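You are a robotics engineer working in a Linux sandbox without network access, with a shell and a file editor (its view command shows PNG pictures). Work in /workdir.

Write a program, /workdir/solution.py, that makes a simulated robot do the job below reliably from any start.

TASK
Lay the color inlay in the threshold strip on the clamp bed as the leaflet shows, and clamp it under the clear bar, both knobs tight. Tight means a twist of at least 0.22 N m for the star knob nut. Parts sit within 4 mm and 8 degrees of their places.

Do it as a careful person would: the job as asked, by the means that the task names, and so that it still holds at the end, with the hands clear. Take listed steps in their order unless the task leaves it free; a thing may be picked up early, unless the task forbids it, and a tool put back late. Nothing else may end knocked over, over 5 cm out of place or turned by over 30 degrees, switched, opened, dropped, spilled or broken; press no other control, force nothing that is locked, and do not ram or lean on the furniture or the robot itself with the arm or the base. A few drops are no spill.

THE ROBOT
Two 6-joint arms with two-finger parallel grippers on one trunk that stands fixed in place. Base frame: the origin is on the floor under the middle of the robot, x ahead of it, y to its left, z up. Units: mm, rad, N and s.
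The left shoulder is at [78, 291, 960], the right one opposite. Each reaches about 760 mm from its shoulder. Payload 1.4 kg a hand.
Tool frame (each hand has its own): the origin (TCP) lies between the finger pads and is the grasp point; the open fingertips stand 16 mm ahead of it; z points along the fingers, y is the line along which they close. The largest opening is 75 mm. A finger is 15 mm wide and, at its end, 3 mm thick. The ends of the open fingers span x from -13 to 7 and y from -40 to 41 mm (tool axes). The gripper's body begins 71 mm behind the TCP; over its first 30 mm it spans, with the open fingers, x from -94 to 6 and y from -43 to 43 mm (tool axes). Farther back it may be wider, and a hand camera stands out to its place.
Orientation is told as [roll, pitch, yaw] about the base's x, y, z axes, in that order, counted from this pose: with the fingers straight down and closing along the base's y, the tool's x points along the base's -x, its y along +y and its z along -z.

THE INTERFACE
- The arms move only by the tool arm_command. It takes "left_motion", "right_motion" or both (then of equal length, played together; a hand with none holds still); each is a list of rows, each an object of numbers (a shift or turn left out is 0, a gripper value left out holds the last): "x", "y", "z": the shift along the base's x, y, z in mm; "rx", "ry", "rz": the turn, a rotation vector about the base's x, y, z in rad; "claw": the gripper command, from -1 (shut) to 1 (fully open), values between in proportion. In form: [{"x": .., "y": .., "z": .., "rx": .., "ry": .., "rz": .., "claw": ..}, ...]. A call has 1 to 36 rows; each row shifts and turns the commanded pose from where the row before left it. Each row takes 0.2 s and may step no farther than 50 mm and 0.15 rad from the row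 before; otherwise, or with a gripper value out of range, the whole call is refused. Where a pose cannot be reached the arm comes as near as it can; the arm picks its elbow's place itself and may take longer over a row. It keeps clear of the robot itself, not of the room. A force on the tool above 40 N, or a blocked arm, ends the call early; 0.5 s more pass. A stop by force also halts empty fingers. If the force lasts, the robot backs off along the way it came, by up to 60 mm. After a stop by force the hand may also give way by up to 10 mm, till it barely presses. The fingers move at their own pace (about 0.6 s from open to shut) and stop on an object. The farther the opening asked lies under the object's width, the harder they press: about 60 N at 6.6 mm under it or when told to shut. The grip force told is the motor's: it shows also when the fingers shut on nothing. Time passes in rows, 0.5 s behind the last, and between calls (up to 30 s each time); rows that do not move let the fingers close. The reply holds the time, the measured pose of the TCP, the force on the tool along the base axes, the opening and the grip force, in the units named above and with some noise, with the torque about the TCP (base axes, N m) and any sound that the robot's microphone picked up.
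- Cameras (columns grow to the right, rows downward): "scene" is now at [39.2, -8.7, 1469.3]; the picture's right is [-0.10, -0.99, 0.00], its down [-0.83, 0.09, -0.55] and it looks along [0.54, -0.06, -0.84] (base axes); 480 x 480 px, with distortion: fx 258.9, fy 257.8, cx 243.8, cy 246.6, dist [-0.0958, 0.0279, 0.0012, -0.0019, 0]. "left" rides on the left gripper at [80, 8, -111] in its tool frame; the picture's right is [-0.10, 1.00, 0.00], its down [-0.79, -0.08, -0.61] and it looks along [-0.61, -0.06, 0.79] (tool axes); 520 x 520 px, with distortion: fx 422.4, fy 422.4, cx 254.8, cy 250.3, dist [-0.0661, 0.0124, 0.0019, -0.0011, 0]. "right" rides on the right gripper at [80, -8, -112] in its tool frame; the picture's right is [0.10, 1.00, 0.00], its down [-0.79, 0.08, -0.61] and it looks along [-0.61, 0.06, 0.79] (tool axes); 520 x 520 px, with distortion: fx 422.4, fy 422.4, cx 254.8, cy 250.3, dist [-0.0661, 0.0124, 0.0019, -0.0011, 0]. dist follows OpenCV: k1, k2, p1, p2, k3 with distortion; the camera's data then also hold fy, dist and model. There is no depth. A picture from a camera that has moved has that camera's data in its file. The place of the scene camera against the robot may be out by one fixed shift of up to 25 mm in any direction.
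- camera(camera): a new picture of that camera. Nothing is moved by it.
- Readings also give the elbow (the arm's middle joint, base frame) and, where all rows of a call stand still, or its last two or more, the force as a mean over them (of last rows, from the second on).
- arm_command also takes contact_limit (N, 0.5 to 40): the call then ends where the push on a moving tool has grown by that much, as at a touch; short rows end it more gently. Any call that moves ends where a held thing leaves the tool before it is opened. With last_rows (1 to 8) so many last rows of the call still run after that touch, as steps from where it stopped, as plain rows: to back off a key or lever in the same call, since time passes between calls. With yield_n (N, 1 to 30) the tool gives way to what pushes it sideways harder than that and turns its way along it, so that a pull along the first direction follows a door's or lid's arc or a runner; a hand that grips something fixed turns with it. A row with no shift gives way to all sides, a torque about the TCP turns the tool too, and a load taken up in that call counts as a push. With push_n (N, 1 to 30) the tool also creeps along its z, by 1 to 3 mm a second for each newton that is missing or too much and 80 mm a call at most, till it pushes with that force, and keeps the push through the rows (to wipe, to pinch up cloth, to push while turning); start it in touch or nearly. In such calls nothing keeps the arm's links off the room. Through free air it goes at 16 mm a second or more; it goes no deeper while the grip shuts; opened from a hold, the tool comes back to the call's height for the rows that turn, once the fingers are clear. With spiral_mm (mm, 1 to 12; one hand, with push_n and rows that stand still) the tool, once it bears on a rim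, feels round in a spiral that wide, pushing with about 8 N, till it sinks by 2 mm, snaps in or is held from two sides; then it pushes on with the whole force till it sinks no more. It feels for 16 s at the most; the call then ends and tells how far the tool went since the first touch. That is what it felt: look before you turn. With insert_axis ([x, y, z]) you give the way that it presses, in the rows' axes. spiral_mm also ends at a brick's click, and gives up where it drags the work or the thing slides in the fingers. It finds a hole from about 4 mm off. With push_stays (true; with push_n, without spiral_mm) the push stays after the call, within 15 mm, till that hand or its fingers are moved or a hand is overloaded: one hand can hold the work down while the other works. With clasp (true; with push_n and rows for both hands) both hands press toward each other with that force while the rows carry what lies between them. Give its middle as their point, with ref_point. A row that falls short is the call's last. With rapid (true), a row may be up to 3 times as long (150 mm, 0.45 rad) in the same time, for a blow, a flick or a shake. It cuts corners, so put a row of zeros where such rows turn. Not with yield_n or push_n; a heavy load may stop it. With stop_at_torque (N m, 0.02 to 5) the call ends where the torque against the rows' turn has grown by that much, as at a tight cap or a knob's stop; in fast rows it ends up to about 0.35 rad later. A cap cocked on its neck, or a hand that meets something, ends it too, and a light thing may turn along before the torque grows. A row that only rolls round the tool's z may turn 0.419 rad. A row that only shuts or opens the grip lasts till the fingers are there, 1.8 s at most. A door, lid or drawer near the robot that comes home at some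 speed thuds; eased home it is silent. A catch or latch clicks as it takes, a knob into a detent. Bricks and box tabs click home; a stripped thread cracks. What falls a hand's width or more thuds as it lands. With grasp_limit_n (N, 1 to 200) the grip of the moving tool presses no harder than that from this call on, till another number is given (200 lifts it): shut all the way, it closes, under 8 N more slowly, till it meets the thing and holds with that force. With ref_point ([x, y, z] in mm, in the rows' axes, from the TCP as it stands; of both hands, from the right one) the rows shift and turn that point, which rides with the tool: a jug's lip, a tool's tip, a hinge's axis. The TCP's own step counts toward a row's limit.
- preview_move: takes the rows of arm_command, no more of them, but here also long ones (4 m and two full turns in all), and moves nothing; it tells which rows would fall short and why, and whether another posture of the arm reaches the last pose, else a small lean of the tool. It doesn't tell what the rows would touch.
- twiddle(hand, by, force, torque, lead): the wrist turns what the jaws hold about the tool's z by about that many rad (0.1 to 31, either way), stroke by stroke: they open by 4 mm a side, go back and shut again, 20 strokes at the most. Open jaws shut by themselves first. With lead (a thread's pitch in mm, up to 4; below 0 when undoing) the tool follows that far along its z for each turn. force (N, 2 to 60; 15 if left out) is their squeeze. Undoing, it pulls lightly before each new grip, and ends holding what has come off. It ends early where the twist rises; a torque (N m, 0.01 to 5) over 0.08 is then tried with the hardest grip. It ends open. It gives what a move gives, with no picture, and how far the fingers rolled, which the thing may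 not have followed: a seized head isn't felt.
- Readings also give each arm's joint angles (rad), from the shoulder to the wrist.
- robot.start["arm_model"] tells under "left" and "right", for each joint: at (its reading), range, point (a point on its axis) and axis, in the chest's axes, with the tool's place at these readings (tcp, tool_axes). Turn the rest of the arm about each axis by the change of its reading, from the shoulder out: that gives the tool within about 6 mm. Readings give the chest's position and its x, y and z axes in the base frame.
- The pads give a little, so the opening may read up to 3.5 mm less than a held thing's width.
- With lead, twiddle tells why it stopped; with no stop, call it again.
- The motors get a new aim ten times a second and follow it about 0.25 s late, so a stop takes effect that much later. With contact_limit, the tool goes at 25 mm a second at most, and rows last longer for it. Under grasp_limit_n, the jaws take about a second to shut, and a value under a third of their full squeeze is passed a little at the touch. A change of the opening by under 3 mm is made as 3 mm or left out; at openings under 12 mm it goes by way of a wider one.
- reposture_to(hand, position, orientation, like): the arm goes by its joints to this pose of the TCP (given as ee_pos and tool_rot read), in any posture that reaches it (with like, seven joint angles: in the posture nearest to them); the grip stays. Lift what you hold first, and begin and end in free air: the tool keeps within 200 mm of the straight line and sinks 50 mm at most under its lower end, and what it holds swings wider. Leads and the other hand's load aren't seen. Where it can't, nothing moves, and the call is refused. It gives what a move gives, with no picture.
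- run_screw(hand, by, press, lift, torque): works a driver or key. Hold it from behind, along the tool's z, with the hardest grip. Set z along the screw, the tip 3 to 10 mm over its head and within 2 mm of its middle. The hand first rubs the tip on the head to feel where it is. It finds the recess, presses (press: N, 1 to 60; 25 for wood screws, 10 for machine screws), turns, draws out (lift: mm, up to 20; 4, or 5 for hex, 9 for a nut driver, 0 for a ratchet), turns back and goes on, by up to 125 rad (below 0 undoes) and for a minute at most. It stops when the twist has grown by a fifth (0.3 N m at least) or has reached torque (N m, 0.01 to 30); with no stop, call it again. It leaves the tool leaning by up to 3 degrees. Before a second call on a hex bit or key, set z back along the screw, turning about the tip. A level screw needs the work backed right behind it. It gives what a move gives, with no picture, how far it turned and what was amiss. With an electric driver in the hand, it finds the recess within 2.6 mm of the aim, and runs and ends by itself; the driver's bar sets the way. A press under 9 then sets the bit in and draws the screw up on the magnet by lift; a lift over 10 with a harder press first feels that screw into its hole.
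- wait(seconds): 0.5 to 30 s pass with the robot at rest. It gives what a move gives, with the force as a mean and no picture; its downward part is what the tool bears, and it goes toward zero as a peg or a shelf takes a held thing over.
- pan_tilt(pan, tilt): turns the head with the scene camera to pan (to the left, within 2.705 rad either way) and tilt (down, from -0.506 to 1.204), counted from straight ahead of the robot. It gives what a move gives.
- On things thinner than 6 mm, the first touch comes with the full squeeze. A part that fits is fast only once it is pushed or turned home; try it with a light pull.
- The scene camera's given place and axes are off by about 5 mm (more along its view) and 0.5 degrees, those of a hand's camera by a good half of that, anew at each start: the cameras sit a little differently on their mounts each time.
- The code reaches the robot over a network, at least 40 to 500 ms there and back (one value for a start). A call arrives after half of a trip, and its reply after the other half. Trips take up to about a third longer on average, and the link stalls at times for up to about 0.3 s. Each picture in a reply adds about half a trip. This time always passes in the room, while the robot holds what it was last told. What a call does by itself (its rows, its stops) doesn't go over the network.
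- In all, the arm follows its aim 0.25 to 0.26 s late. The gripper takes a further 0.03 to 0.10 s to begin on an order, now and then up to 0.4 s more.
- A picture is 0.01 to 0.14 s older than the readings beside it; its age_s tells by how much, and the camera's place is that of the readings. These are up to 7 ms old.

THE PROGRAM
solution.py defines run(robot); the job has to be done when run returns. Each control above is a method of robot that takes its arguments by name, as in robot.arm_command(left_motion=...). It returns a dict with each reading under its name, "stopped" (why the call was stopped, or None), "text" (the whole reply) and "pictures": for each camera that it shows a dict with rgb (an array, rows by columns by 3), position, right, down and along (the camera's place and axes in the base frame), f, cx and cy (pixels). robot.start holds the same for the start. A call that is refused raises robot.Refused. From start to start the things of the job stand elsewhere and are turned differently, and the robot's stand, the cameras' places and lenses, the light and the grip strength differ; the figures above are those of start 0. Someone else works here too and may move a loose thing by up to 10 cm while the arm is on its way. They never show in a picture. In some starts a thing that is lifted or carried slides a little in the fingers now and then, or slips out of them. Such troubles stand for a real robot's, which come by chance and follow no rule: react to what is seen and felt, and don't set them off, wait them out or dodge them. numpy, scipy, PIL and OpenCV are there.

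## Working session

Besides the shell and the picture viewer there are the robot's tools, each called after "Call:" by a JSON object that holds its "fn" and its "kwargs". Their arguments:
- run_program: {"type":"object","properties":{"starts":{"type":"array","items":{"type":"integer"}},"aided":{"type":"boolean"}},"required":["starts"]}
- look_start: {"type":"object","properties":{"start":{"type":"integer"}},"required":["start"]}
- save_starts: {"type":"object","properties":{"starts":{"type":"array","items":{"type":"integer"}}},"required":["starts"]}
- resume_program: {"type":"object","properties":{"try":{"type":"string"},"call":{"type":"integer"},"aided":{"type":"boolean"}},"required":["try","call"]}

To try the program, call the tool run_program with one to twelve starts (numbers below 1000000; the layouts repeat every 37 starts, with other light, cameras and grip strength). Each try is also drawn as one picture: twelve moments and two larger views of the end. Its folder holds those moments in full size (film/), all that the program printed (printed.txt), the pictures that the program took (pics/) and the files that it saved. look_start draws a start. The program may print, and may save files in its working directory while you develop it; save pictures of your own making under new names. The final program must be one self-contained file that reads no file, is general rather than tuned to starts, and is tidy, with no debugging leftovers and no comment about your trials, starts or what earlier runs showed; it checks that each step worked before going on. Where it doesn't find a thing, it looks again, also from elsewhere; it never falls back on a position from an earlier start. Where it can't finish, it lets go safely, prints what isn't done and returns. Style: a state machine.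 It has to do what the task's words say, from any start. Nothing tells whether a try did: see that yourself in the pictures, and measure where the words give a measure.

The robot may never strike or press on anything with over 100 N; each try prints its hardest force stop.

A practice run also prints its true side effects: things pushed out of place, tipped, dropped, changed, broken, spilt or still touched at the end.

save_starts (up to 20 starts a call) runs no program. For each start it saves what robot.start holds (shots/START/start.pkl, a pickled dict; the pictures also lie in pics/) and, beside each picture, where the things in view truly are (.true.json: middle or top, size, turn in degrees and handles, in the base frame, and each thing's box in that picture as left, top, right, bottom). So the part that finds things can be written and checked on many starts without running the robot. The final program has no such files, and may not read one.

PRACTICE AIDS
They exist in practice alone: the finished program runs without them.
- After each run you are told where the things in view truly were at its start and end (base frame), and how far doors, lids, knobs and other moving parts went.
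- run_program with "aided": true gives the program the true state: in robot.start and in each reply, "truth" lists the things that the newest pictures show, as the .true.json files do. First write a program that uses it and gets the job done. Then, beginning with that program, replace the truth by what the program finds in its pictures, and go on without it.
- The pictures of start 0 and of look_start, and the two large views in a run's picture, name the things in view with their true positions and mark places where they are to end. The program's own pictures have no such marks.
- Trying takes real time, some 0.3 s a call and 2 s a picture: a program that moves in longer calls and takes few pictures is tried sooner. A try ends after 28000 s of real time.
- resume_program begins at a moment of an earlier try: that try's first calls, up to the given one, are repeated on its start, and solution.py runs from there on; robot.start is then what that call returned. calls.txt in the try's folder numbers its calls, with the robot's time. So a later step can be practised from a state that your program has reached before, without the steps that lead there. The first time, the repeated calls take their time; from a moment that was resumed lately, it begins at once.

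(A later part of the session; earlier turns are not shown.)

```bash
cd /workdir && sed -n 800,1300p runs/052_start36/dbg.txt | grep -v -E '^     (move|press)|^    perch' | cut -c1-180
```

```text
plan blue piece left 9.37 y92 l30 r-2 [-2.  14.4 51.7] 43.3
look 110 left (0.98, 125) at [ -4.5  13.7 101.8] moved [ 1.2 -0.1  0.7 -0.1 -0.2  0.1]
  found blue piece 16.56 [-0.8 12.4 35.7] -89.99 4.84
  refit 1.0 34 [ 0.1 -0.3  0.   0.1  0.2 -1.1] [(1.0, 34)]
plan blue piece left 9.0 y90 l30 r-6 [-2.7 14.4 53.3] 43.35
  at grip [-0.5 -0.1 -0.  -0.2  0.2  0.1]
  closed 30.6 [ 0.5 -0.7 -0.4 -0.5  0.1  0.1]
look 111 left (1.0, 74) at [-2.9 13.7 82.3] moved [-0.1 -0.  -0.   0.  -0.  -0.1]
  held 0.95 21 moved [ 0.5  0.3 -0.2 -8.8 -0.  -5.1] opening 30.6
  laying cost inf
STATE SHIFT ('blue piece', 0) call 580 t=1370 cpu=98 rss=650
stage 4.3 y-150 l33 r-10 [-122.5   40.9   22.9] 0.0
look 112 left (1.0, 64) at [-123.8   40.9   51. ] moved [-0.  -0.3  0.  -0.  -0.  -0.1]
look 113 left (1.0, 76) at [-119.    33.4   64.1] moved [-0.2 -0.2 -0.  -0.   0.  -0.1]
  found blue piece 17.46 [-122.8   44.9    6. ] 30.49 0.0
  refit 0.97 33 [-0.4  0.2 -0.  -0.  -0.   0.8] [(0.97, 33)]
STATE FIND ('blue piece', 0) call 592 t=1406 cpu=98 rss=650
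STATE TAKE ('blue piece', 0) call 592 t=1406 cpu=98 rss=650
plan blue piece left 5.63 y30 l0 r0 [-123.9   44.3   22.8] 41.6
look 114 left (0.92, 94) at [-125.6   44.7   70.7] moved [ 0.5  0.7 -0.4  0.  -0.   0. ]
  found blue piece 17.99 [-122.4   45.     6. ] 29.47 0.01
  refit 1.0 52 [ 0.5  0.1 -0.  -0.   0.  -1.1] [(1.0, 52)]
plan blue piece left 5.63 y29 l0 r0 [-123.5   44.4   22.8] 41.6
  at grip [-0.   1.1 -2.8  0.   0.2  0. ]
  closed 29.5 [ 0.5  1.2 -4.3  0.   0.2  0.2]
look 115 left (0.93, 74) at [-120.8   45.5   52.8] moved [ 0.9  0.2 -0.2  0.  -0.1 -0. ]
  held 0.91 32 moved [-0.1  0.7  1.2  0.3 -0.3 -0.4] opening 29.5
  laying cost inf
STATE SHIFT ('blue piece', 0) call 605 t=1443 cpu=101 rss=650
stage 3.13 y-135 l0 r0 [-121.8   45.1   19.8] 0.0
look 116 left (1.0, 47) at [-121.5   49.6   40.5] moved [-0.5 -0.4 -0.  -0.   0.  -0.1]
look 117 left (1.0, 66) at [-122.4   44.3   63.1] moved [-0.8 -0.6  0.7 -0.   0.1 -0.1]
  found blue piece 18.52 [-123.    46.1    6.1] 45.44 0.0
  refit 1.0 52 [-0.6  0.5  0.1 -0.  -0.   0.3] [(1.0, 52)]
STATE FIND ('blue piece', 0) call 615 t=1464 cpu=102 rss=650
STATE TAKE ('blue piece', 0) call 615 t=1464 cpu=102 rss=650
plan blue piece left 5.63 y-135 l0 r0 [-122.1   47.    22.9] 41.6
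look 118 left (1.0, 64) at [-124.5   48.7   63.7] moved [-0.6 -0.6  0.3 -0.1  0.  -0.2]
  found blue piece 18.37 [-123.    45.8    6.1] 45.41 0.0
  refit 1.0 52 [ 0.  -0.3  0.  -0.   0.   0. ] [(1.0, 52)]
plan blue piece left 5.64 y-135 l0 r0 [-122.1   46.7   22.9] 41.6
  at grip [-0.2  0.5  0.  -0.1  0.   0. ]
  closed 29.5 [-0.1  0.4  0.  -0.1  0.   0. ]
look 119 left (1.0, 51) at [-122.    48.1   52. ] moved [-0.1 -0.1  0.4 -0.   0.  -0. ]
  held 0.91 32 moved [-0.9 -0.5 -0.1 -0.  -0.8 -0.5] opening 29.5
  laying cost inf
STATE SHIFT ('blue piece', 0) call 625 t=1483 cpu=104 rss=650
stage 3.13 y-135 l1 r0 [-120.5   46.4   22.8] 0.0
look 120 left (1.0, 51) at [-120.1   46.8   52.4] moved [-0.1 -0.1  0.7 -0.   0.  -0. ]
look 121 left (1.0, 67) at [-121.6   47.8   63.8] moved [-0.6 -0.4  0.3 -0.   0.  -0.1]
  found blue piece 18.67 [-123.5   46.6    6.1] 45.34 0.0
  refit 1.0 52 [-0.4  0.9  0.   0.  -0.  -0.4] [(1.0, 52)]
STATE FIND ('blue piece', 0) call 635 t=1501 cpu=105 rss=650
STATE TAKE ('blue piece', 0) call 635 t=1501 cpu=105 rss=650
plan blue piece left 5.82 y45 l18 r0 [-122.2   48.    24.1] 41.6
look 122 left (0.93, 65) at [-123.2   48.5   72. ] moved [ 0.3 -0.   0.  -0.  -0.1 -0. ]
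  found blue piece 18.46 [-123.    46.9    6. ] 45.7 0.0
  refit 1.0 34 [ 0.5  0.3 -0.  -0.   0.   0.2] [(1.0, 34)]
plan blue piece left 5.85 y46 l18 r0 [-121.7   48.2   24. ] 41.6
  at grip [-0.4  0.1 -1.4  0.   0.  -0. ]
  closed 29.5 [ 0.4  0.1 -1.7 -0.1 -0.1  0.1]
look 123 left (0.94, 50) at [-120.4   48.    52.2] moved [ 0.4  0.  -0.3  0.  -0.1 -0.1]
  held 1.0 22 moved [-0.3 -0.3  0.6 -0.4  1.3 -0.1] opening 29.5
  laying cost inf
STATE SHIFT ('blue piece', 0) call 646 t=1528 cpu=107 rss=650
stage 3.21 y-135 l17 r-1 [-123.    43.7   23.1] 0.0
look 124 left (1.0, 58) at [-123.    43.8   52.5] moved [-0.4 -0.2  0.5 -0.   0.  -0. ]
look 125 left (1.0, 67) at [-122.2   42.4   64.9] moved [-0.2 -0.4 -0.  -0.  -0.  -0.1]
  found blue piece 18.73 [-122.8   45.2    6. ] 44.86 0.0
  refit 1.0 34 [-0.3 -0.  -0.   0.  -0.  -0.1] [(1.0, 34)]
STATE FIND ('blue piece', 0) call 657 t=1558 cpu=107 rss=650
STATE TAKE ('blue piece', 0) call 657 t=1558 cpu=107 rss=650
plan blue piece left 5.97 y-135 l24 r0 [-124.3   43.7   24. ] 41.6
look 126 left (1.0, 69) at [-126.2   46.6   69.2] moved [-0.3 -0.3 -0.1 -0.   0.  -0.1]
  found blue piece 18.24 [-122.8   44.9    6. ] 44.79 0.0
  refit 0.91 31 [-0.  -0.3 -0.   0.  -0.  -0.1] [(0.91, 31)]
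plan blue piece left 5.98 y-135 l24 r0 [-124.3   43.4   24. ] 41.6
  at grip [ 0.7 -0.8  0.3 -0.1 -0.1 -0. ]
  closed 29.5 [ 0.7 -1.5  0.6 -0.2 -0.3 -0. ]
look 127 left (1.0, 57) at [-123.3   41.3   52.9] moved [-0.2 -0.3 -0.1 -0.   0.  -0.1]
  held 0.95 21 moved [ 0.2  1.3 -0.  -0.8 -0.1  0.4] opening 29.5
  laying cost inf
STATE SHIFT ('blue piece', 0) call 667 t=1577 cpu=110 rss=650
stage 3.3 y-135 l24 r0 [-123.7   42.5   24.5] 0.0
look 128 left (1.0, 57) at [-123.3   41.5   53.2] moved [-0.1 -0.2  0.3  0.  -0.  -0.1]
look 129 left (1.0, 68) at [-124.4   40.7   66.7] moved [-0.1 -0.1 -0.2  0.   0.  -0. ]
  found blue piece 17.99 [-123.7   44.6    6. ] 45.28 0.0
  refit 0.88 30 [-0.3 -0.2 -0.  -0.   0.  -1. ] [(1.0, 34)]
STATE FIND ('blue piece', 0) call 677 t=1595 cpu=110 rss=650
STATE TAKE ('blue piece', 0) call 677 t=1595 cpu=110 rss=650
plan blue piece left 6.13 y45 l-48 r0 [-129.3   39.    21.6] 41.6
look 130 left (0.79, 159) at [-130.9   39.1   70.9] moved [ 1.3  1.   0.4 -0.2  0.1 -0. ]
  found blue piece 12.32 [-123.6   45.6    6.1] 44.59 0.01
  refit 0.92 48 [ 0.1  1.   0.  -0.   0.  -0.8] [(0.92, 48)]
plan blue piece left 6.12 y45 l-48 r0 [-129.2   40.    21.7] 41.6
  at grip [ 0.4  1.4 -0.   0.3 -0.3 -0. ]
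  closed 29.2 [ 1.   1.2  1.6  0.3 -0.3 -0.1]
look 131 left (0.91, 128) at [-126.5   41.6   52.7] moved [ 2.1  1.2 -0.2 -0.1  0.1  0.1]
  held 0.96 25 moved [-0.1  0.1 -0.4  0.2  1.2  0.3] opening 29.2
  laying cost 3.39
STATE LAY ('blue piece', 0) call 689 t=1630 cpu=113 rss=650
  gap 5.5 1.25 9.89 [ 12.6   0.1 128.7]
look 132 left (0.98, 241) at [-0.7 19.3 66.9] moved [-0.2  0.2 -0.2  0.1  0.1  0. ]
  inlay 0.95 194 [-0.3  0.7  0.4  0.   0.   0.2]
  held 0.84 21 moved [ 0.2 -0.  -0.4 -0.   0.6  0.2] opening 29.2
look 133 left (0.99, 236) at [-0.  15.3 67.7] moved [-0.6  0.3 -1.3  0.1  0.1  0. ]
  inlay 0.97 198 [-0.4  0.9  0.5 -0.   0.   0.2]
  held 0.96 24 moved [ 0.2 -0.  -0.3 -0.   0.3  0.8] opening 29.2
look 134 left (0.99, 237) at [-1.6 14.2 66.3] moved [-0.6 -0.2 -0.4  0.   0.1 -0. ]
  inlay 0.95 192 [-0.3  1.1  0.4 -0.   0.   0.2]
  held 0.92 23 moved [ 0.1 -0.  -0.1  0.1  0.3  0.2] opening 29.2
look 135 left (0.98, 234) at [ 1.2 14.3 68. ] moved [-0.7 -0.1 -0.3  0.   0.1  0. ]
  inlay 0.94 192 [-0.4  1.3  0.5 -0.   0.   0.1]
  held 0.96 24 moved [ 0.3 -0.  -0.2  0.1  0.5  0.1] opening 29.2
look 136 left (0.98, 234) at [-1.3 16.2 64.5] moved [0.2 0.4 0.1 0.  0.  0. ]
  inlay 0.95 180 [-0.4  0.8  0.5 -0.  -0.   0.2]
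  held 0.89 16 moved [ 0.1 -0.  -0.   0.1  0.3 -0.1] opening 29.2
look 137 left (1.0, 231) at [-3.4 13.2 66.5] moved [-0.5 -0.  -0.   0.   0.1  0. ]
  inlay 0.97 188 [-0.3  1.1  0.5 -0.  -0.   0.2]
  held 1.0 25 moved [-0.  -0.   0.   0.   0.   0.3] opening 29.2
look 138 left (0.96, 229) at [-0.9 16.3 66.2] moved [-0.4 -0.   0.2  0.   0.  -0. ]
  inlay 0.95 185 [-0.4  1.1  0.5 -0.   0.   0.1]
  held 0.8 20 moved [ 0.1 -0.   0.   0.1  0.2 -0.2] opening 29.2
SETBACK the blue piece does not go into the groove
STATE RECOVER ('blue piece', 0) call 751 t=1758 cpu=117 rss=650
stage 6.26 y-105 l-52 r-1 [-120.    50.7   22.8] 0.0
look 139 left (0.81, 128) at [-123.3   52.8   37.6] moved [-0.6 -0.2 -0.1  0.1  0.1 -0.1]
look 140 left (0.96, 213) at [-110.7   47.7   74.3] moved [ 0.1  0.5 -0.4  0.1  0.1  0.1]
  found blue piece 16.64 [-120.4   42.3    6.2] 76.04 0.01
  refit 0.94 49 [ 1.2  1.7 -0.2  0.   0.   1.7] [(0.98, 51)]
STATE CHOOSE ('blue piece', 0) call 764 t=1783 cpu=117 rss=650
STATE FIND ('blue piece', 0) call 764 t=1783 cpu=117 rss=650
STATE TAKE ('blue piece', 0) call 764 t=1783 cpu=117 rss=650
plan blue piece left 3.93 y76 l30 r0 [-119.3   46.7   24. ] 41.6
look 141 left (0.98, 50) at [-122.2   45.6   74.9] moved [-0.4 -0.2  0.2 -0.   0.  -0. ]
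  found blue piece 16.48 [-119.9   42.3    6. ] 76.3 0.0
  refit 0.97 33 [ 0.5  0.  -0.  -0.   0.   0.1] [(0.97, 33)]
plan blue piece left 6.08 y76 l12 r0 [-119.2   45.2   23.8] 41.6
  at grip [-0.6 -0.4 -0.8 -0.1 -0.2  0.1]
  closed 29.5 [-1.1 -0.4 -2.3 -0.   0.1  0.3]
look 142 left (0.93, 55) at [-117.7   43.9   55.8] moved [-0.3 -0.1 -0.2  0.   0.  -0. ]
  held 0.97 35 moved [-0.4  0.7  0.8 -0.1  1.1  0.3] opening 29.5
  laying cost inf
STATE SHIFT ('blue piece', 0) call 776 t=1817 cpu=119 rss=650
stage 3.16 y60 l11 r0 [-144.4  -43.4   22.4] 0.0
look 143 left (0.95, 52) at [-143.8  -45.1   51.1] moved [-0.2 -0.1 -0.1  0.   0.  -0. ]
look 144 left (1.0, 60) at [-143.3  -43.9   67.4] moved [-0.6  0.5 -0.1  0.1  0.1 -0. ]
  found blue piece 18.47 [-145.7  -45.     6. ] 60.17 0.0
  refit 1.0 34 [-1.1  0.2 -0.  -0.   0.   0.5] [(1.0, 34)]
STATE FIND ('blue piece', 0) call 786 t=1835 cpu=120 rss=650
STATE TAKE ('blue piece', 0) call 786 t=1835 cpu=120 rss=650
plan blue piece right 5.63 y60 l0 r0 [-146.3  -46.1   22.8] 41.6
look 145 right (0.91, 49) at [-149.7  -47.6   71.5] moved [-0.8  0.2  0.   0.   0.1  0. ]
  found blue piece 18.95 [-145.8  -44.7    6.1] 60.39 0.01
  refit 0.98 51 [-0.1  0.4 -0.  -0.   0.  -0.1] [(0.98, 51)]
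plan blue piece right 5.63 y60 l0 r0 [-146.4  -45.7   22.9] 41.6
  at grip [-0.   1.  -0.1 -0.2  0.2 -0.4]
  closed 29.5 [ 0.3  1.   0.5 -0.1  0.2 -0.5]
look 146 right (0.84, 42) at [-145.2  -45.2   54.1] moved [-0.4  0.2 -0.4 -0.   0.1  0.1]
  held 1.0 36 moved [-0.4  0.3  0.6 -0.  -0.1 -0. ] opening 29.5
  laying cost inf
STATE SHIFT ('blue piece', 0) call 797 t=1864 cpu=122 rss=650
stage 3.13 y30 l0 r0 [-145.5  -45.4   23.9] 0.0
look 147 right (0.95, 86) at [-146.7  -42.6   52.4] moved [-0.7 -0.1 -0.1 -0.   0.1  0. ]
look 148 right (0.81, 69) at [-142.   -44.    65.2] moved [ 0.2 -0.4 -0.1  0.   0.  -0.1]
  found blue piece 17.68 [-143.9  -45.4    6. ] 30.21 0.01
  refit 0.98 51 [ 0.9 -0.   0.   0.   0.  -0.2] [(0.98, 51)]
STATE FIND ('blue piece', 0) call 807 t=1882 cpu=123 rss=650
STATE TAKE ('blue piece', 0) call 807 t=1882 cpu=123 rss=650
plan blue piece right 5.63 y30 l0 r0 [-145.   -46.    22.8] 41.6
look 149 right (0.85, 66) at [-145.9  -45.7   67.2] moved [ 0.6 -0.1  0.1  0.  -0.1 -0. ]
  found blue piece 17.75 [-144.   -45.1    6. ] 30.18 0.01
  refit 0.98 51 [-0.   0.3 -0.  -0.   0.  -0. ] [(0.98, 51)]
plan blue piece right 5.63 y30 l0 r0 [-145.   -45.7   22.8] 41.6
  at grip [ 1.2  0.9  0.7 -0.1 -0.1 -0. ]
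  closed 29.5 [ 0.5  0.5  0.  -0.2  0.   0. ]
look 150 right (0.95, 86) at [-144.6  -45.2   51.8] moved [ 0.7 -0.   0.   0.1 -0.1 -0.1]
  held 0.97 33 moved [-1.4  0.2  0.5  0.2  0.1 -0.5] opening 29.5
  laying cost inf
STATE SHIFT ('blue piece', 0) call 817 t=1902 cpu=126 rss=650
stage 3.13 y30 l0 r0 [-146.7  -46.1   23.4] 0.0
look 151 right (0.94, 80) at [-148.1  -46.8   46.8] moved [ 0.2 -0.3  0.  -0.   0.  -0. ]
look 152 right (0.83, 65) at [-144.7  -44.6   63.5] moved [ 0.1 -0.2 -0.3  0.   0.  -0.1]
  found blue piece 18.07 [-145.  -45.    6.] 30.65 0.01
  refit 0.98 51 [-0.1 -0.   0.   0.   0.  -0. ] [(0.98, 51)]
STATE FIND ('blue piece', 0) call 827 t=1919 cpu=126 rss=650
STATE TAKE ('blue piece', 0) call 827 t=1919 cpu=126 rss=650
plan blue piece left 5.74 y-149 l12 r0 [-145.5  -45.2   23.8] 41.6
look 153 left (1.0, 54) at [-145.4  -41.9   73.7] moved [-0.3  0.1  0.1  0.   0.  -0. ]
  found blue piece 18.67 [-145.5  -44.9    6. ] 30.51 0.0
  refit 1.0 34 [-0.5  0.1 -0.   0.  -0.  -0.2] [(1.0, 34)]
plan blue piece left 5.74 y-149 l12 r0 [-145.9  -45.2   23.8] 41.6
  at grip [-1.4  1.   0.1  0.1  0.2  0. ]
  closed 29.5 [-1.6  1.4  0.5  0.1  0.2  0. ]
look 154 left (1.0, 36) at [-147.7  -44.4   57.8] moved [-0.6 -0.3  0.1  0.   0.  -0. ]
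  held 0.97 35 moved [ 1.  -2.1 -0.3 -0.7  0.4 -0.7] opening 29.5
  laying cost inf
STATE SHIFT ('blue piece', 0) call 840 t=1953 cpu=129 rss=650
stage 3.17 y-135 l11 r-1 [-123.    43.4   23.8] 0.0
look 155 left (1.0, 49) at [-125.2   43.1   46. ] moved [-0.9 -0.4  0.   0.   0.1 -0.1]
look 156 left (1.0, 67) at [-124.    43.6   64.3] moved [-0.  -0.1  0.2 -0.   0.  -0. ]
  found blue piece 18.71 [-123.1   44.9    6. ] 44.74 0.0
  refit 1.0 34 [-0.2  0.1 -0.   0.  -0.  -0.6] [(1.0, 34)]
STATE FIND ('blue piece', 0) call 850 t=1970 cpu=129 rss=650
STATE TAKE ('blue piece', 0) call 850 t=1970 cpu=129 rss=650
plan blue piece left 6.3 y45 l-18 r0 [-126.3   41.8   23.9] 41.6
look 157 left (0.91, 160) at [-130.5   42.1   66.4] moved [-1.  -0.  -0.7  0.1  0.1 -0.1]
  found blue piece 16.56 [-122.8   45.6    6. ] 44.87 0.01
  refit 1.0 52 [ 0.4  0.7 -0.  -0.   0.   0.1] [(1.0, 52)]
plan blue piece left 6.32 y45 l-18 r0 [-125.9   42.5   23.8] 41.6
  at grip [-0.8  0.2  0.4 -0.1 -0.  -0.3]
  closed 29.2 [-1.2  0.3 -0.7 -0.3 -0.1 -0.4]
look 158 left (0.9, 107) at [-126.9   44.1   53.7] moved [ 0.1  0.7 -0.4  0.   0.   0.1]
  held 1.0 37 moved [0.9 0.9 0.5 0.1 1.1 0.3] opening 29.2
  laying cost inf
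STATE SHIFT ('blue piece', 0) call 860 t=1994 cpu=132 rss=650
stage 3.52 y-135 l-19 r0 [-118.6   48.3   23.9] 0.0
look 159 left (1.0, 73) at [-118.9   49.3   51.4] moved [-0.   0.1  0.   0.   0.   0. ]
look 160 left (1.0, 58) at [-120.5   50.4   65.9] moved [ 0.5  0.2  0.2 -0.  -0.   0. ]
  found blue piece 18.37 [-123.7   45.8    6.1] 45.76 0.02
  refit 1.0 52 [-0.2  0.1  0.  -0.   0.   0.2] [(1.0, 52)]
STATE FIND ('blue piece', 0) call 871 t=2025 cpu=133 rss=650
STATE TAKE ('blue piece', 0) call 871 t=2025 cpu=133 rss=650
plan blue piece left 6.8 y-112 l-6 r0 [-123.    47.5   23.4] 43.79
look 161 left (1.0, 97) at [-126.7   50.4   66.6] moved [-0.9  0.1 -0.   0.   0.1  0. ]
  found blue piece 19.17 [-123.6   45.7    6.1] 45.52 0.0
  refit 0.94 49 [ 0.1 -0.1  0.   0.   0.  -0.3] [(0.94, 49)]
plan blue piece left 6.81 y-112 l-6 r0 [-122.9   47.4   23.4] 43.79
  at grip [-0.1 -0.  -1.  -0.  -0.1  0.2]
  closed 31.3 [ 0.5  0.3 -1.8  0.1 -0.   0.1]
look 162 left (1.0, 104) at [-121.8   47.5   50.9] moved [-0.6 -0.1 -0.   0.   0.1 -0. ]
  held 1.0 42 moved [ 0.3  0.1  0.2  2.8 -0.9 21.7] opening 31.3
  laying cost inf
STATE SHIFT ('blue piece', 0) call 882 t=2047 cpu=135 rss=650
stage 3.13 y-135 l-5 r1 [-120.8   46.2   21.9] 0.0
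look 163 left (1.0, 49) at [-119.8   46.5   46.2] moved [-0.5 -0.1  0.2  0.   0.  -0. ]
look 164 left (1.0, 68) at [-120.6   44.8   65. ] moved [-0.3 -0.3  0.1 -0.   0.  -0.1]
  found blue piece 18.89 [-121.2   43.2    6.1] 22.81 0.0
  refit 0.96 50 [-0.2  0.1  0.   0.   0.  -0.1] [(0.96, 50)]
STATE FIND ('blue piece', 0) call 892 t=2065 cpu=136 rss=650
STATE TAKE ('blue piece', 0) call 892 t=2065 cpu=136 rss=650
plan blue piece left 6.19 y-157 l18 r0 [-122.9   42.5   24. ] 41.6
look 165 left (1.0, 61) at [-126.    45.6   68. ] moved [-0.6 -0.3 -0.  -0.   0.  -0.1]
  found blue piece 18.35 [-121.1   43.4    6. ] 22.84 0.0
  refit 1.0 34 [ 0.1  0.2 -0.   0.  -0.   0.3] [(1.0, 34)]
plan blue piece left 6.2 y-157 l18 r0 [-122.8   42.7   24. ] 41.6
  at grip [ 0.5 -0.8  1.1 -0.2 -0.2  0.1]
  closed 29.5 [ 0.9 -1.1  1.  -0.4 -0.2  0.1]
look 166 left (1.0, 52) at [-121.6   41.    54. ] moved [-0.4 -0.2 -0.4 -0.   0.  -0. ]
  held 1.0 22 moved [ 0.1  0.8  0.8  0.3  0.6 -0.2] opening 29.5
  laying cost inf
STATE SHIFT ('blue piece', 0) call 902 t=2085 cpu=138 rss=650
SETBACK no grip will do for laying the blue piece
STATE RECOVER ('blue piece', 0) call 902 t=2085 cpu=138 rss=650
stage 3.22 y-135 l17 r1 [-122.8   43.5   25.8] 0.0
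look 167 left (1.0, 59) at [-121.3   44.1   53.6] moved [-0.2 -0.1 -0.   0.   0.  -0. ]
look 168 left (1.0, 66) at [-124.5   42.6   65.7] moved [-0.5 -0.3 -0.  -0.   0.  -0.1]
  found blue piece 18.4 [-122.5   44.2    6. ] 45.31 0.0
  refit 1.0 34 [-0.4 -0.2 -0.   0.  -0.   0.4] [(1.0, 34)]
STATE CHOOSE ('blue piece', 0) call 915 t=2110 cpu=139 rss=650
STATE FIND ('blue piece', 0) call 915 t=2110 cpu=139 rss=650
STATE TAKE ('blue piece', 0) call 915 t=2110 cpu=139 rss=650
plan blue piece left 6.71 y-67 l-12 r0 [-123.7   47.1   23.7] 33.87
look 169 left (0.98, 123) at [-127.6   48.2   69.2] moved [-0.5 -0.1 -0.2  0.   0.1 -0. ]
  found blue piece 18.8 [-122.2   45.1    6.1] 45.21 0.0
  refit 1.0 49 [ 0.3  0.8  0.  -0.  -0.  -0.2] [(1.0, 49)]
plan blue piece left 6.74 y-67 l-12 r0 [-123.4   47.9   23.7] 33.87
  at grip [ 0.3  0.2  0.5  0.1 -0.1  0.1]
  closed 21.2 [ 1.  -0.6  0.3 -0.2 -0.1 -0. ]
look 170 left (0.97, 95) at [-122.5   47.9   52.7] moved [-0.5  0.  -0.3  0.   0.1 -0. ]
  held 1.0 31 moved [-0.6  0.5  0.1 -0.1 -0.8  0.7] opening 21.2
  laying cost inf
STATE SHIFT ('blue piece', 0) call 925 t=2132 cpu=141 rss=650
SETBACK no grip will do for laying the blue piece
STATE RECOVER ('blue piece', 0) call 925 t=2132 cpu=141 rss=650
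stage 3.17 y-60 l-11 r0 [-123.    92.2   24. ] 0.0
look 171 left (0.93, 107) at [-125.    92.7   45.7] moved [-0.4 -0.2 -0.6 -0.   0.1  0. ]
look 172 left (0.97, 118) at [-123.5   92.8   64.5] moved [-0.2  0.  -0.5  0.   0.1  0. ]
  found blue piece 18.29 [-122.5   90.6    6.1] 51.4 0.0
  refit 1.0 49 [ 0.3  0.4  0.  -0.  -0.   0.2] [(1.0, 49)]
STATE CHOOSE ('blue piece', 0) call 938 t=2155 cpu=142 rss=650
STATE FIND ('blue piece', 0) call 938 t=2155 cpu=142 rss=650
STATE TAKE ('blue piece', 0) call 938 t=2155 cpu=142 rss=650
plan blue piece left 3.89 y-129 l30 r0 [-125.3   87.1   23.8] 41.6
look 173 left (0.98, 97) at [-126.1   88.2   75.2] moved [ 0.2 -0.2 -0.1 -0.  -0.  -0.1]
  found blue piece 16.89 [-122.2   90.6    6. ] 52.01 0.0
  refit 1.0 34 [ 0.1 -0.2 -0.   0.  -0.   1.3] [(0.91, 31)]
plan blue piece left 6.07 y-128 l6 r0 [-122.    90.9   23.4] 41.6
look 174 left (0.98, 85) at [-126.9   90.6   68.6] moved [-0.7 -0.7  0.2 -0.   0.  -0.1]
  found blue piece 17.35 [-122.7   90.4    6.1] 51.8 0.01
  refit 1.0 52 [-0.5 -0.3  0.   0.  -0.  -0.1] [(1.0, 52)]
plan blue piece left 5.66 y-128 l6 r0 [-122.5   90.6   23.4] 41.6
  at grip [-0.6  0.3 -1.4 -0.4  0.1 -0.2]
  closed 29.5 [-0.9  0.1 -0.9 -0.6  0.4 -0.3]
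look 175 left (0.97, 71) at [-122.7   90.7   51.4] moved [-0.3 -0.1 -0.1 -0.   0.  -0.1]
  held 0.97 34 moved [-0.7 -0.8 -1.1 -0.  -0.5 -0.1] opening 29.5
  laying cost inf
STATE SHIFT ('blue piece', 0) call 950 t=2183 cpu=145 rss=650
```

```bash
cd /workdir && sed -n 50,185p src/80_work.py
```

```text
            if old.count > 15 and old.share > (new[0].share + 0.1 if new else 0.5):
                thing.T = old.T

    def grasp(self, planner):
        """Looks closely at the thing and closes a hand on it. Returns the plan that was followed."""
        bench, thing, looked = self.bench, planner.thing, None
        for _ in range(4):
            plan = planner.pick(looked)
            if plan is None:
                if not thing.laid:
                    self.drag_clear(thing)
                raise Setback(f"no grip on the {thing.kind.name} is in reach")
            arm = plan.arm
            log("plan", thing.kind.name, arm.name, plan.cost, describe(plan.T), plan.T[:3, 3], plan.opening)  #dbg
            if looked is arm and np.all(np.less(distance(raised(plan.T, 45), arm.tool), (30, 0.35))):
                break
            bench.use(arm)
            bench.travel(arm, raised(plan.T, 45), FULL_OPENING)
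            self.remeasure(thing, bench.look(arm))
            if thing.T is None:
                thing.tried.append(plan.T)
                raise Setback(f"the {thing.kind.name} is not where it was")
            looked = arm
        thing.tried.append(plan.T)
        arm.move(raised(plan.T, 17), 10, plan.opening)
        arm.settle(raised(plan.T, 11), 1.5)
        if np.linalg.norm(arm.press(plan.T, step=4)[:3]) > 1.3:
            arm.press(plan.T)
        arm.relax()
        if offset(arm.tool, plan.T)[2] > 2:
            arm.press(shifted(plan.T, -UP))
        log("  at grip", show(offset(arm.tool, plan.T)))  #dbg
        arm.set_opening(0, thing.kind.force)
        log("  closed", arm.opening, show(offset(arm.tool, plan.T)))  #dbg
        if not max(6, plan.opening - (50 if thing.kind.long else 28)) < arm.opening < plan.opening - 3:
            self.release(arm, plan.opening)
            raise Setback(f"the grip on the {thing.kind.name} missed")
        return plan

    def take(self, planner):
        """Grips and lifts the thing. Returns the arm that holds it."""
        bench, thing, plan = self.bench, planner.thing, self.grasp(planner)
        arm, unswung = plan.arm, inverse(plan.arm.tool) @ thing.T
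        arm.held, arm.in_hand = thing, inverse(arm.tool) @ plan.swung
        if thing.kind.long:
            arm.lag.load_changed()
        arm.move(shifted(arm.tool, (36 if thing.kind.long else 30) * UP))
        least_share = 0.25 if thing.kind is BAR else 0.45
        self.fit_held(arm, [bench.look(arm)], [unswung, flush(thing.kind, arm.in_hand)], least_share)
        return arm

    def fit_held(self, arm, views, others=(), least_share=0.45):
        """Measures how the held thing sits in the hand, starting from how it last did and from some other poses."""
        thing, kind, starts = arm.held, arm.held.kind, [arm.in_hand, *others]
        turn = 0.02 if kind.long else 2.5 / kind.radius
        doubt = in_axes(arm.tool[:3, :3], spread(2.5, 1.5, 2, turn / 3, turn / 2, turn / 2))
        fit = best_fit(views, kind, arm.tool @ np.array(starts), doubt, self.bench.covers([thing]), 10)
        if fit.share < 0.7 and not kind.long:
            x, z, dip = grid((0, -4, 4), (0, 4), np.radians((0, -12, 12, -25, 25)))
            slid = pose(np.c_[x, 0 * x, z + 12], rot_y(dip)) @ pose(-12 * UP) @ arm.in_hand
            other = best_fit(views, kind, arm.tool @ slid, doubt, self.bench.covers([thing]), 6)
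            fit = other if other.share > fit.share + 0.15 else fit
        log("  held", fit.share, fit.count, "moved", show(offset(inverse(arm.tool) @ fit.T, arm.in_hand)), "opening", arm.opening)  #dbg
        if arm.opening < 6 or fit.share < least_share:
            raise Setback(f"the {kind.name} does not sit in the hand as it should")
        thing.T, arm.in_hand = fit.T, inverse(arm.tool) @ fit.T

    def release(self, arm, opening=None, rise=40):
        """Opens the fingers a little and draws the hand up."""
        self.bench.carry(arm)
        if arm.held and arm.held.kind.long:
            arm.lag.unload()
        arm.relax(down=KEPT_DOWN * bool(arm.held))
        arm.set_opening(arm.opening + 11 if opening is None else opening)
        arm.held = None
        arm.move(raised(arm.tool, rise), 8)
        arm.play([], 3, FULL_OPENING)

    def back_off(self, arm):
        """Draws a hand up from where it was stopped; what it has lost is forgotten, and what is stuck is let go."""
        arm.play([], 2)
        self.bench.carry(arm)
        if arm.held and arm.opening < 6:
            arm.held.forget()
            arm.held = None
            arm.lag.unload()
        T = arm.tool
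        if not arm.held:
            if T[2, 3] < STUD_TOP + 40 and arm.opening < FULL_OPENING - 5:
                self.release(arm)
            elif T[2, 3] < STUD_TOP:
                arm.move(raised(T, 30), 8)
        elif arm.model.joints(shifted(T, 25 * UP))[1] and arm.press(shifted(T, 25 * UP))[2] < -14:
            arm.press(T)
            self.release(arm)

    def put_aside(self, arm, planner):
        """Puts the held thing down at the board's front, as upright as the hand can turn it.

        A long thing that touches down with one end is pressed on, so that it swivels level in the grip.
        """
        bench, thing = self.bench, arm.held
        cost, poses = planner.staging(arm, arm.in_hand[None])
        if not np.isfinite(cost[0]):
            raise Setback(f"there is no place to put the {thing.kind.name} down")
        log("stage", cost[0], describe(poses[0]), poses[0][:3, 3], np.degrees(tilt(poses[0] @ arm.in_hand)))  #dbg
        bench.use(arm)
        bench.travel(arm, shifted(poses[0], 25 * UP))
        bench.look(arm)
        arm.move(shifted(poses[0], 10 * UP))
        arm.press(shifted(poses[0], -UP), -0.5 * UP)
        flat = shifted(poses[0], (6 - apply(poses[0], finger_points(arm.opening))[:, 2].min()) * UP)
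        if thing.kind.long and flat[2, 3] < poses[0][2, 3] - 10 and arm.model.joints(flat, 0.02)[1]:
            arm.press(flat, step=5)
            arm.in_hand = inverse(flat) @ pose(thing.T[:3, 3] * (1, 1, 0), rot_z(heading(thing.T)))
        self.release(arm)
        self.remeasure(thing, bench.look(arm))

    def set_down(self, arm):
        """Lowers the held thing over the front of the board till it touches, and lets go."""
        with contextlib.suppress(Setback):
            self.bench.travel(arm, pose((STAGE[0][0], arm.tool[1, 3], STUD_TOP + 60), arm.tool[:3, :3]))
        with contextlib.suppress(Setback):
            while arm.tool[2, 3] > TABLE and arm.press(shifted(arm.tool, -12 * UP))[2] < 5:
                pass
        self.release(arm)

    def hand_at(self, arm, T, height=0.0):
        return shifted(T, np.multiply.outer(height, UP)) @ inverse(arm.in_hand)

    def post_observer(self, arm, point):
        """Brings the other hand to where its camera sees a point near the busy one. Returns the hands that look."""
        bench, other = self.bench, self.bench.other(arm)
        T = bench.vantage(other, point, 220, None, 0.6, arm)
        if T is None:
            return [arm]
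```

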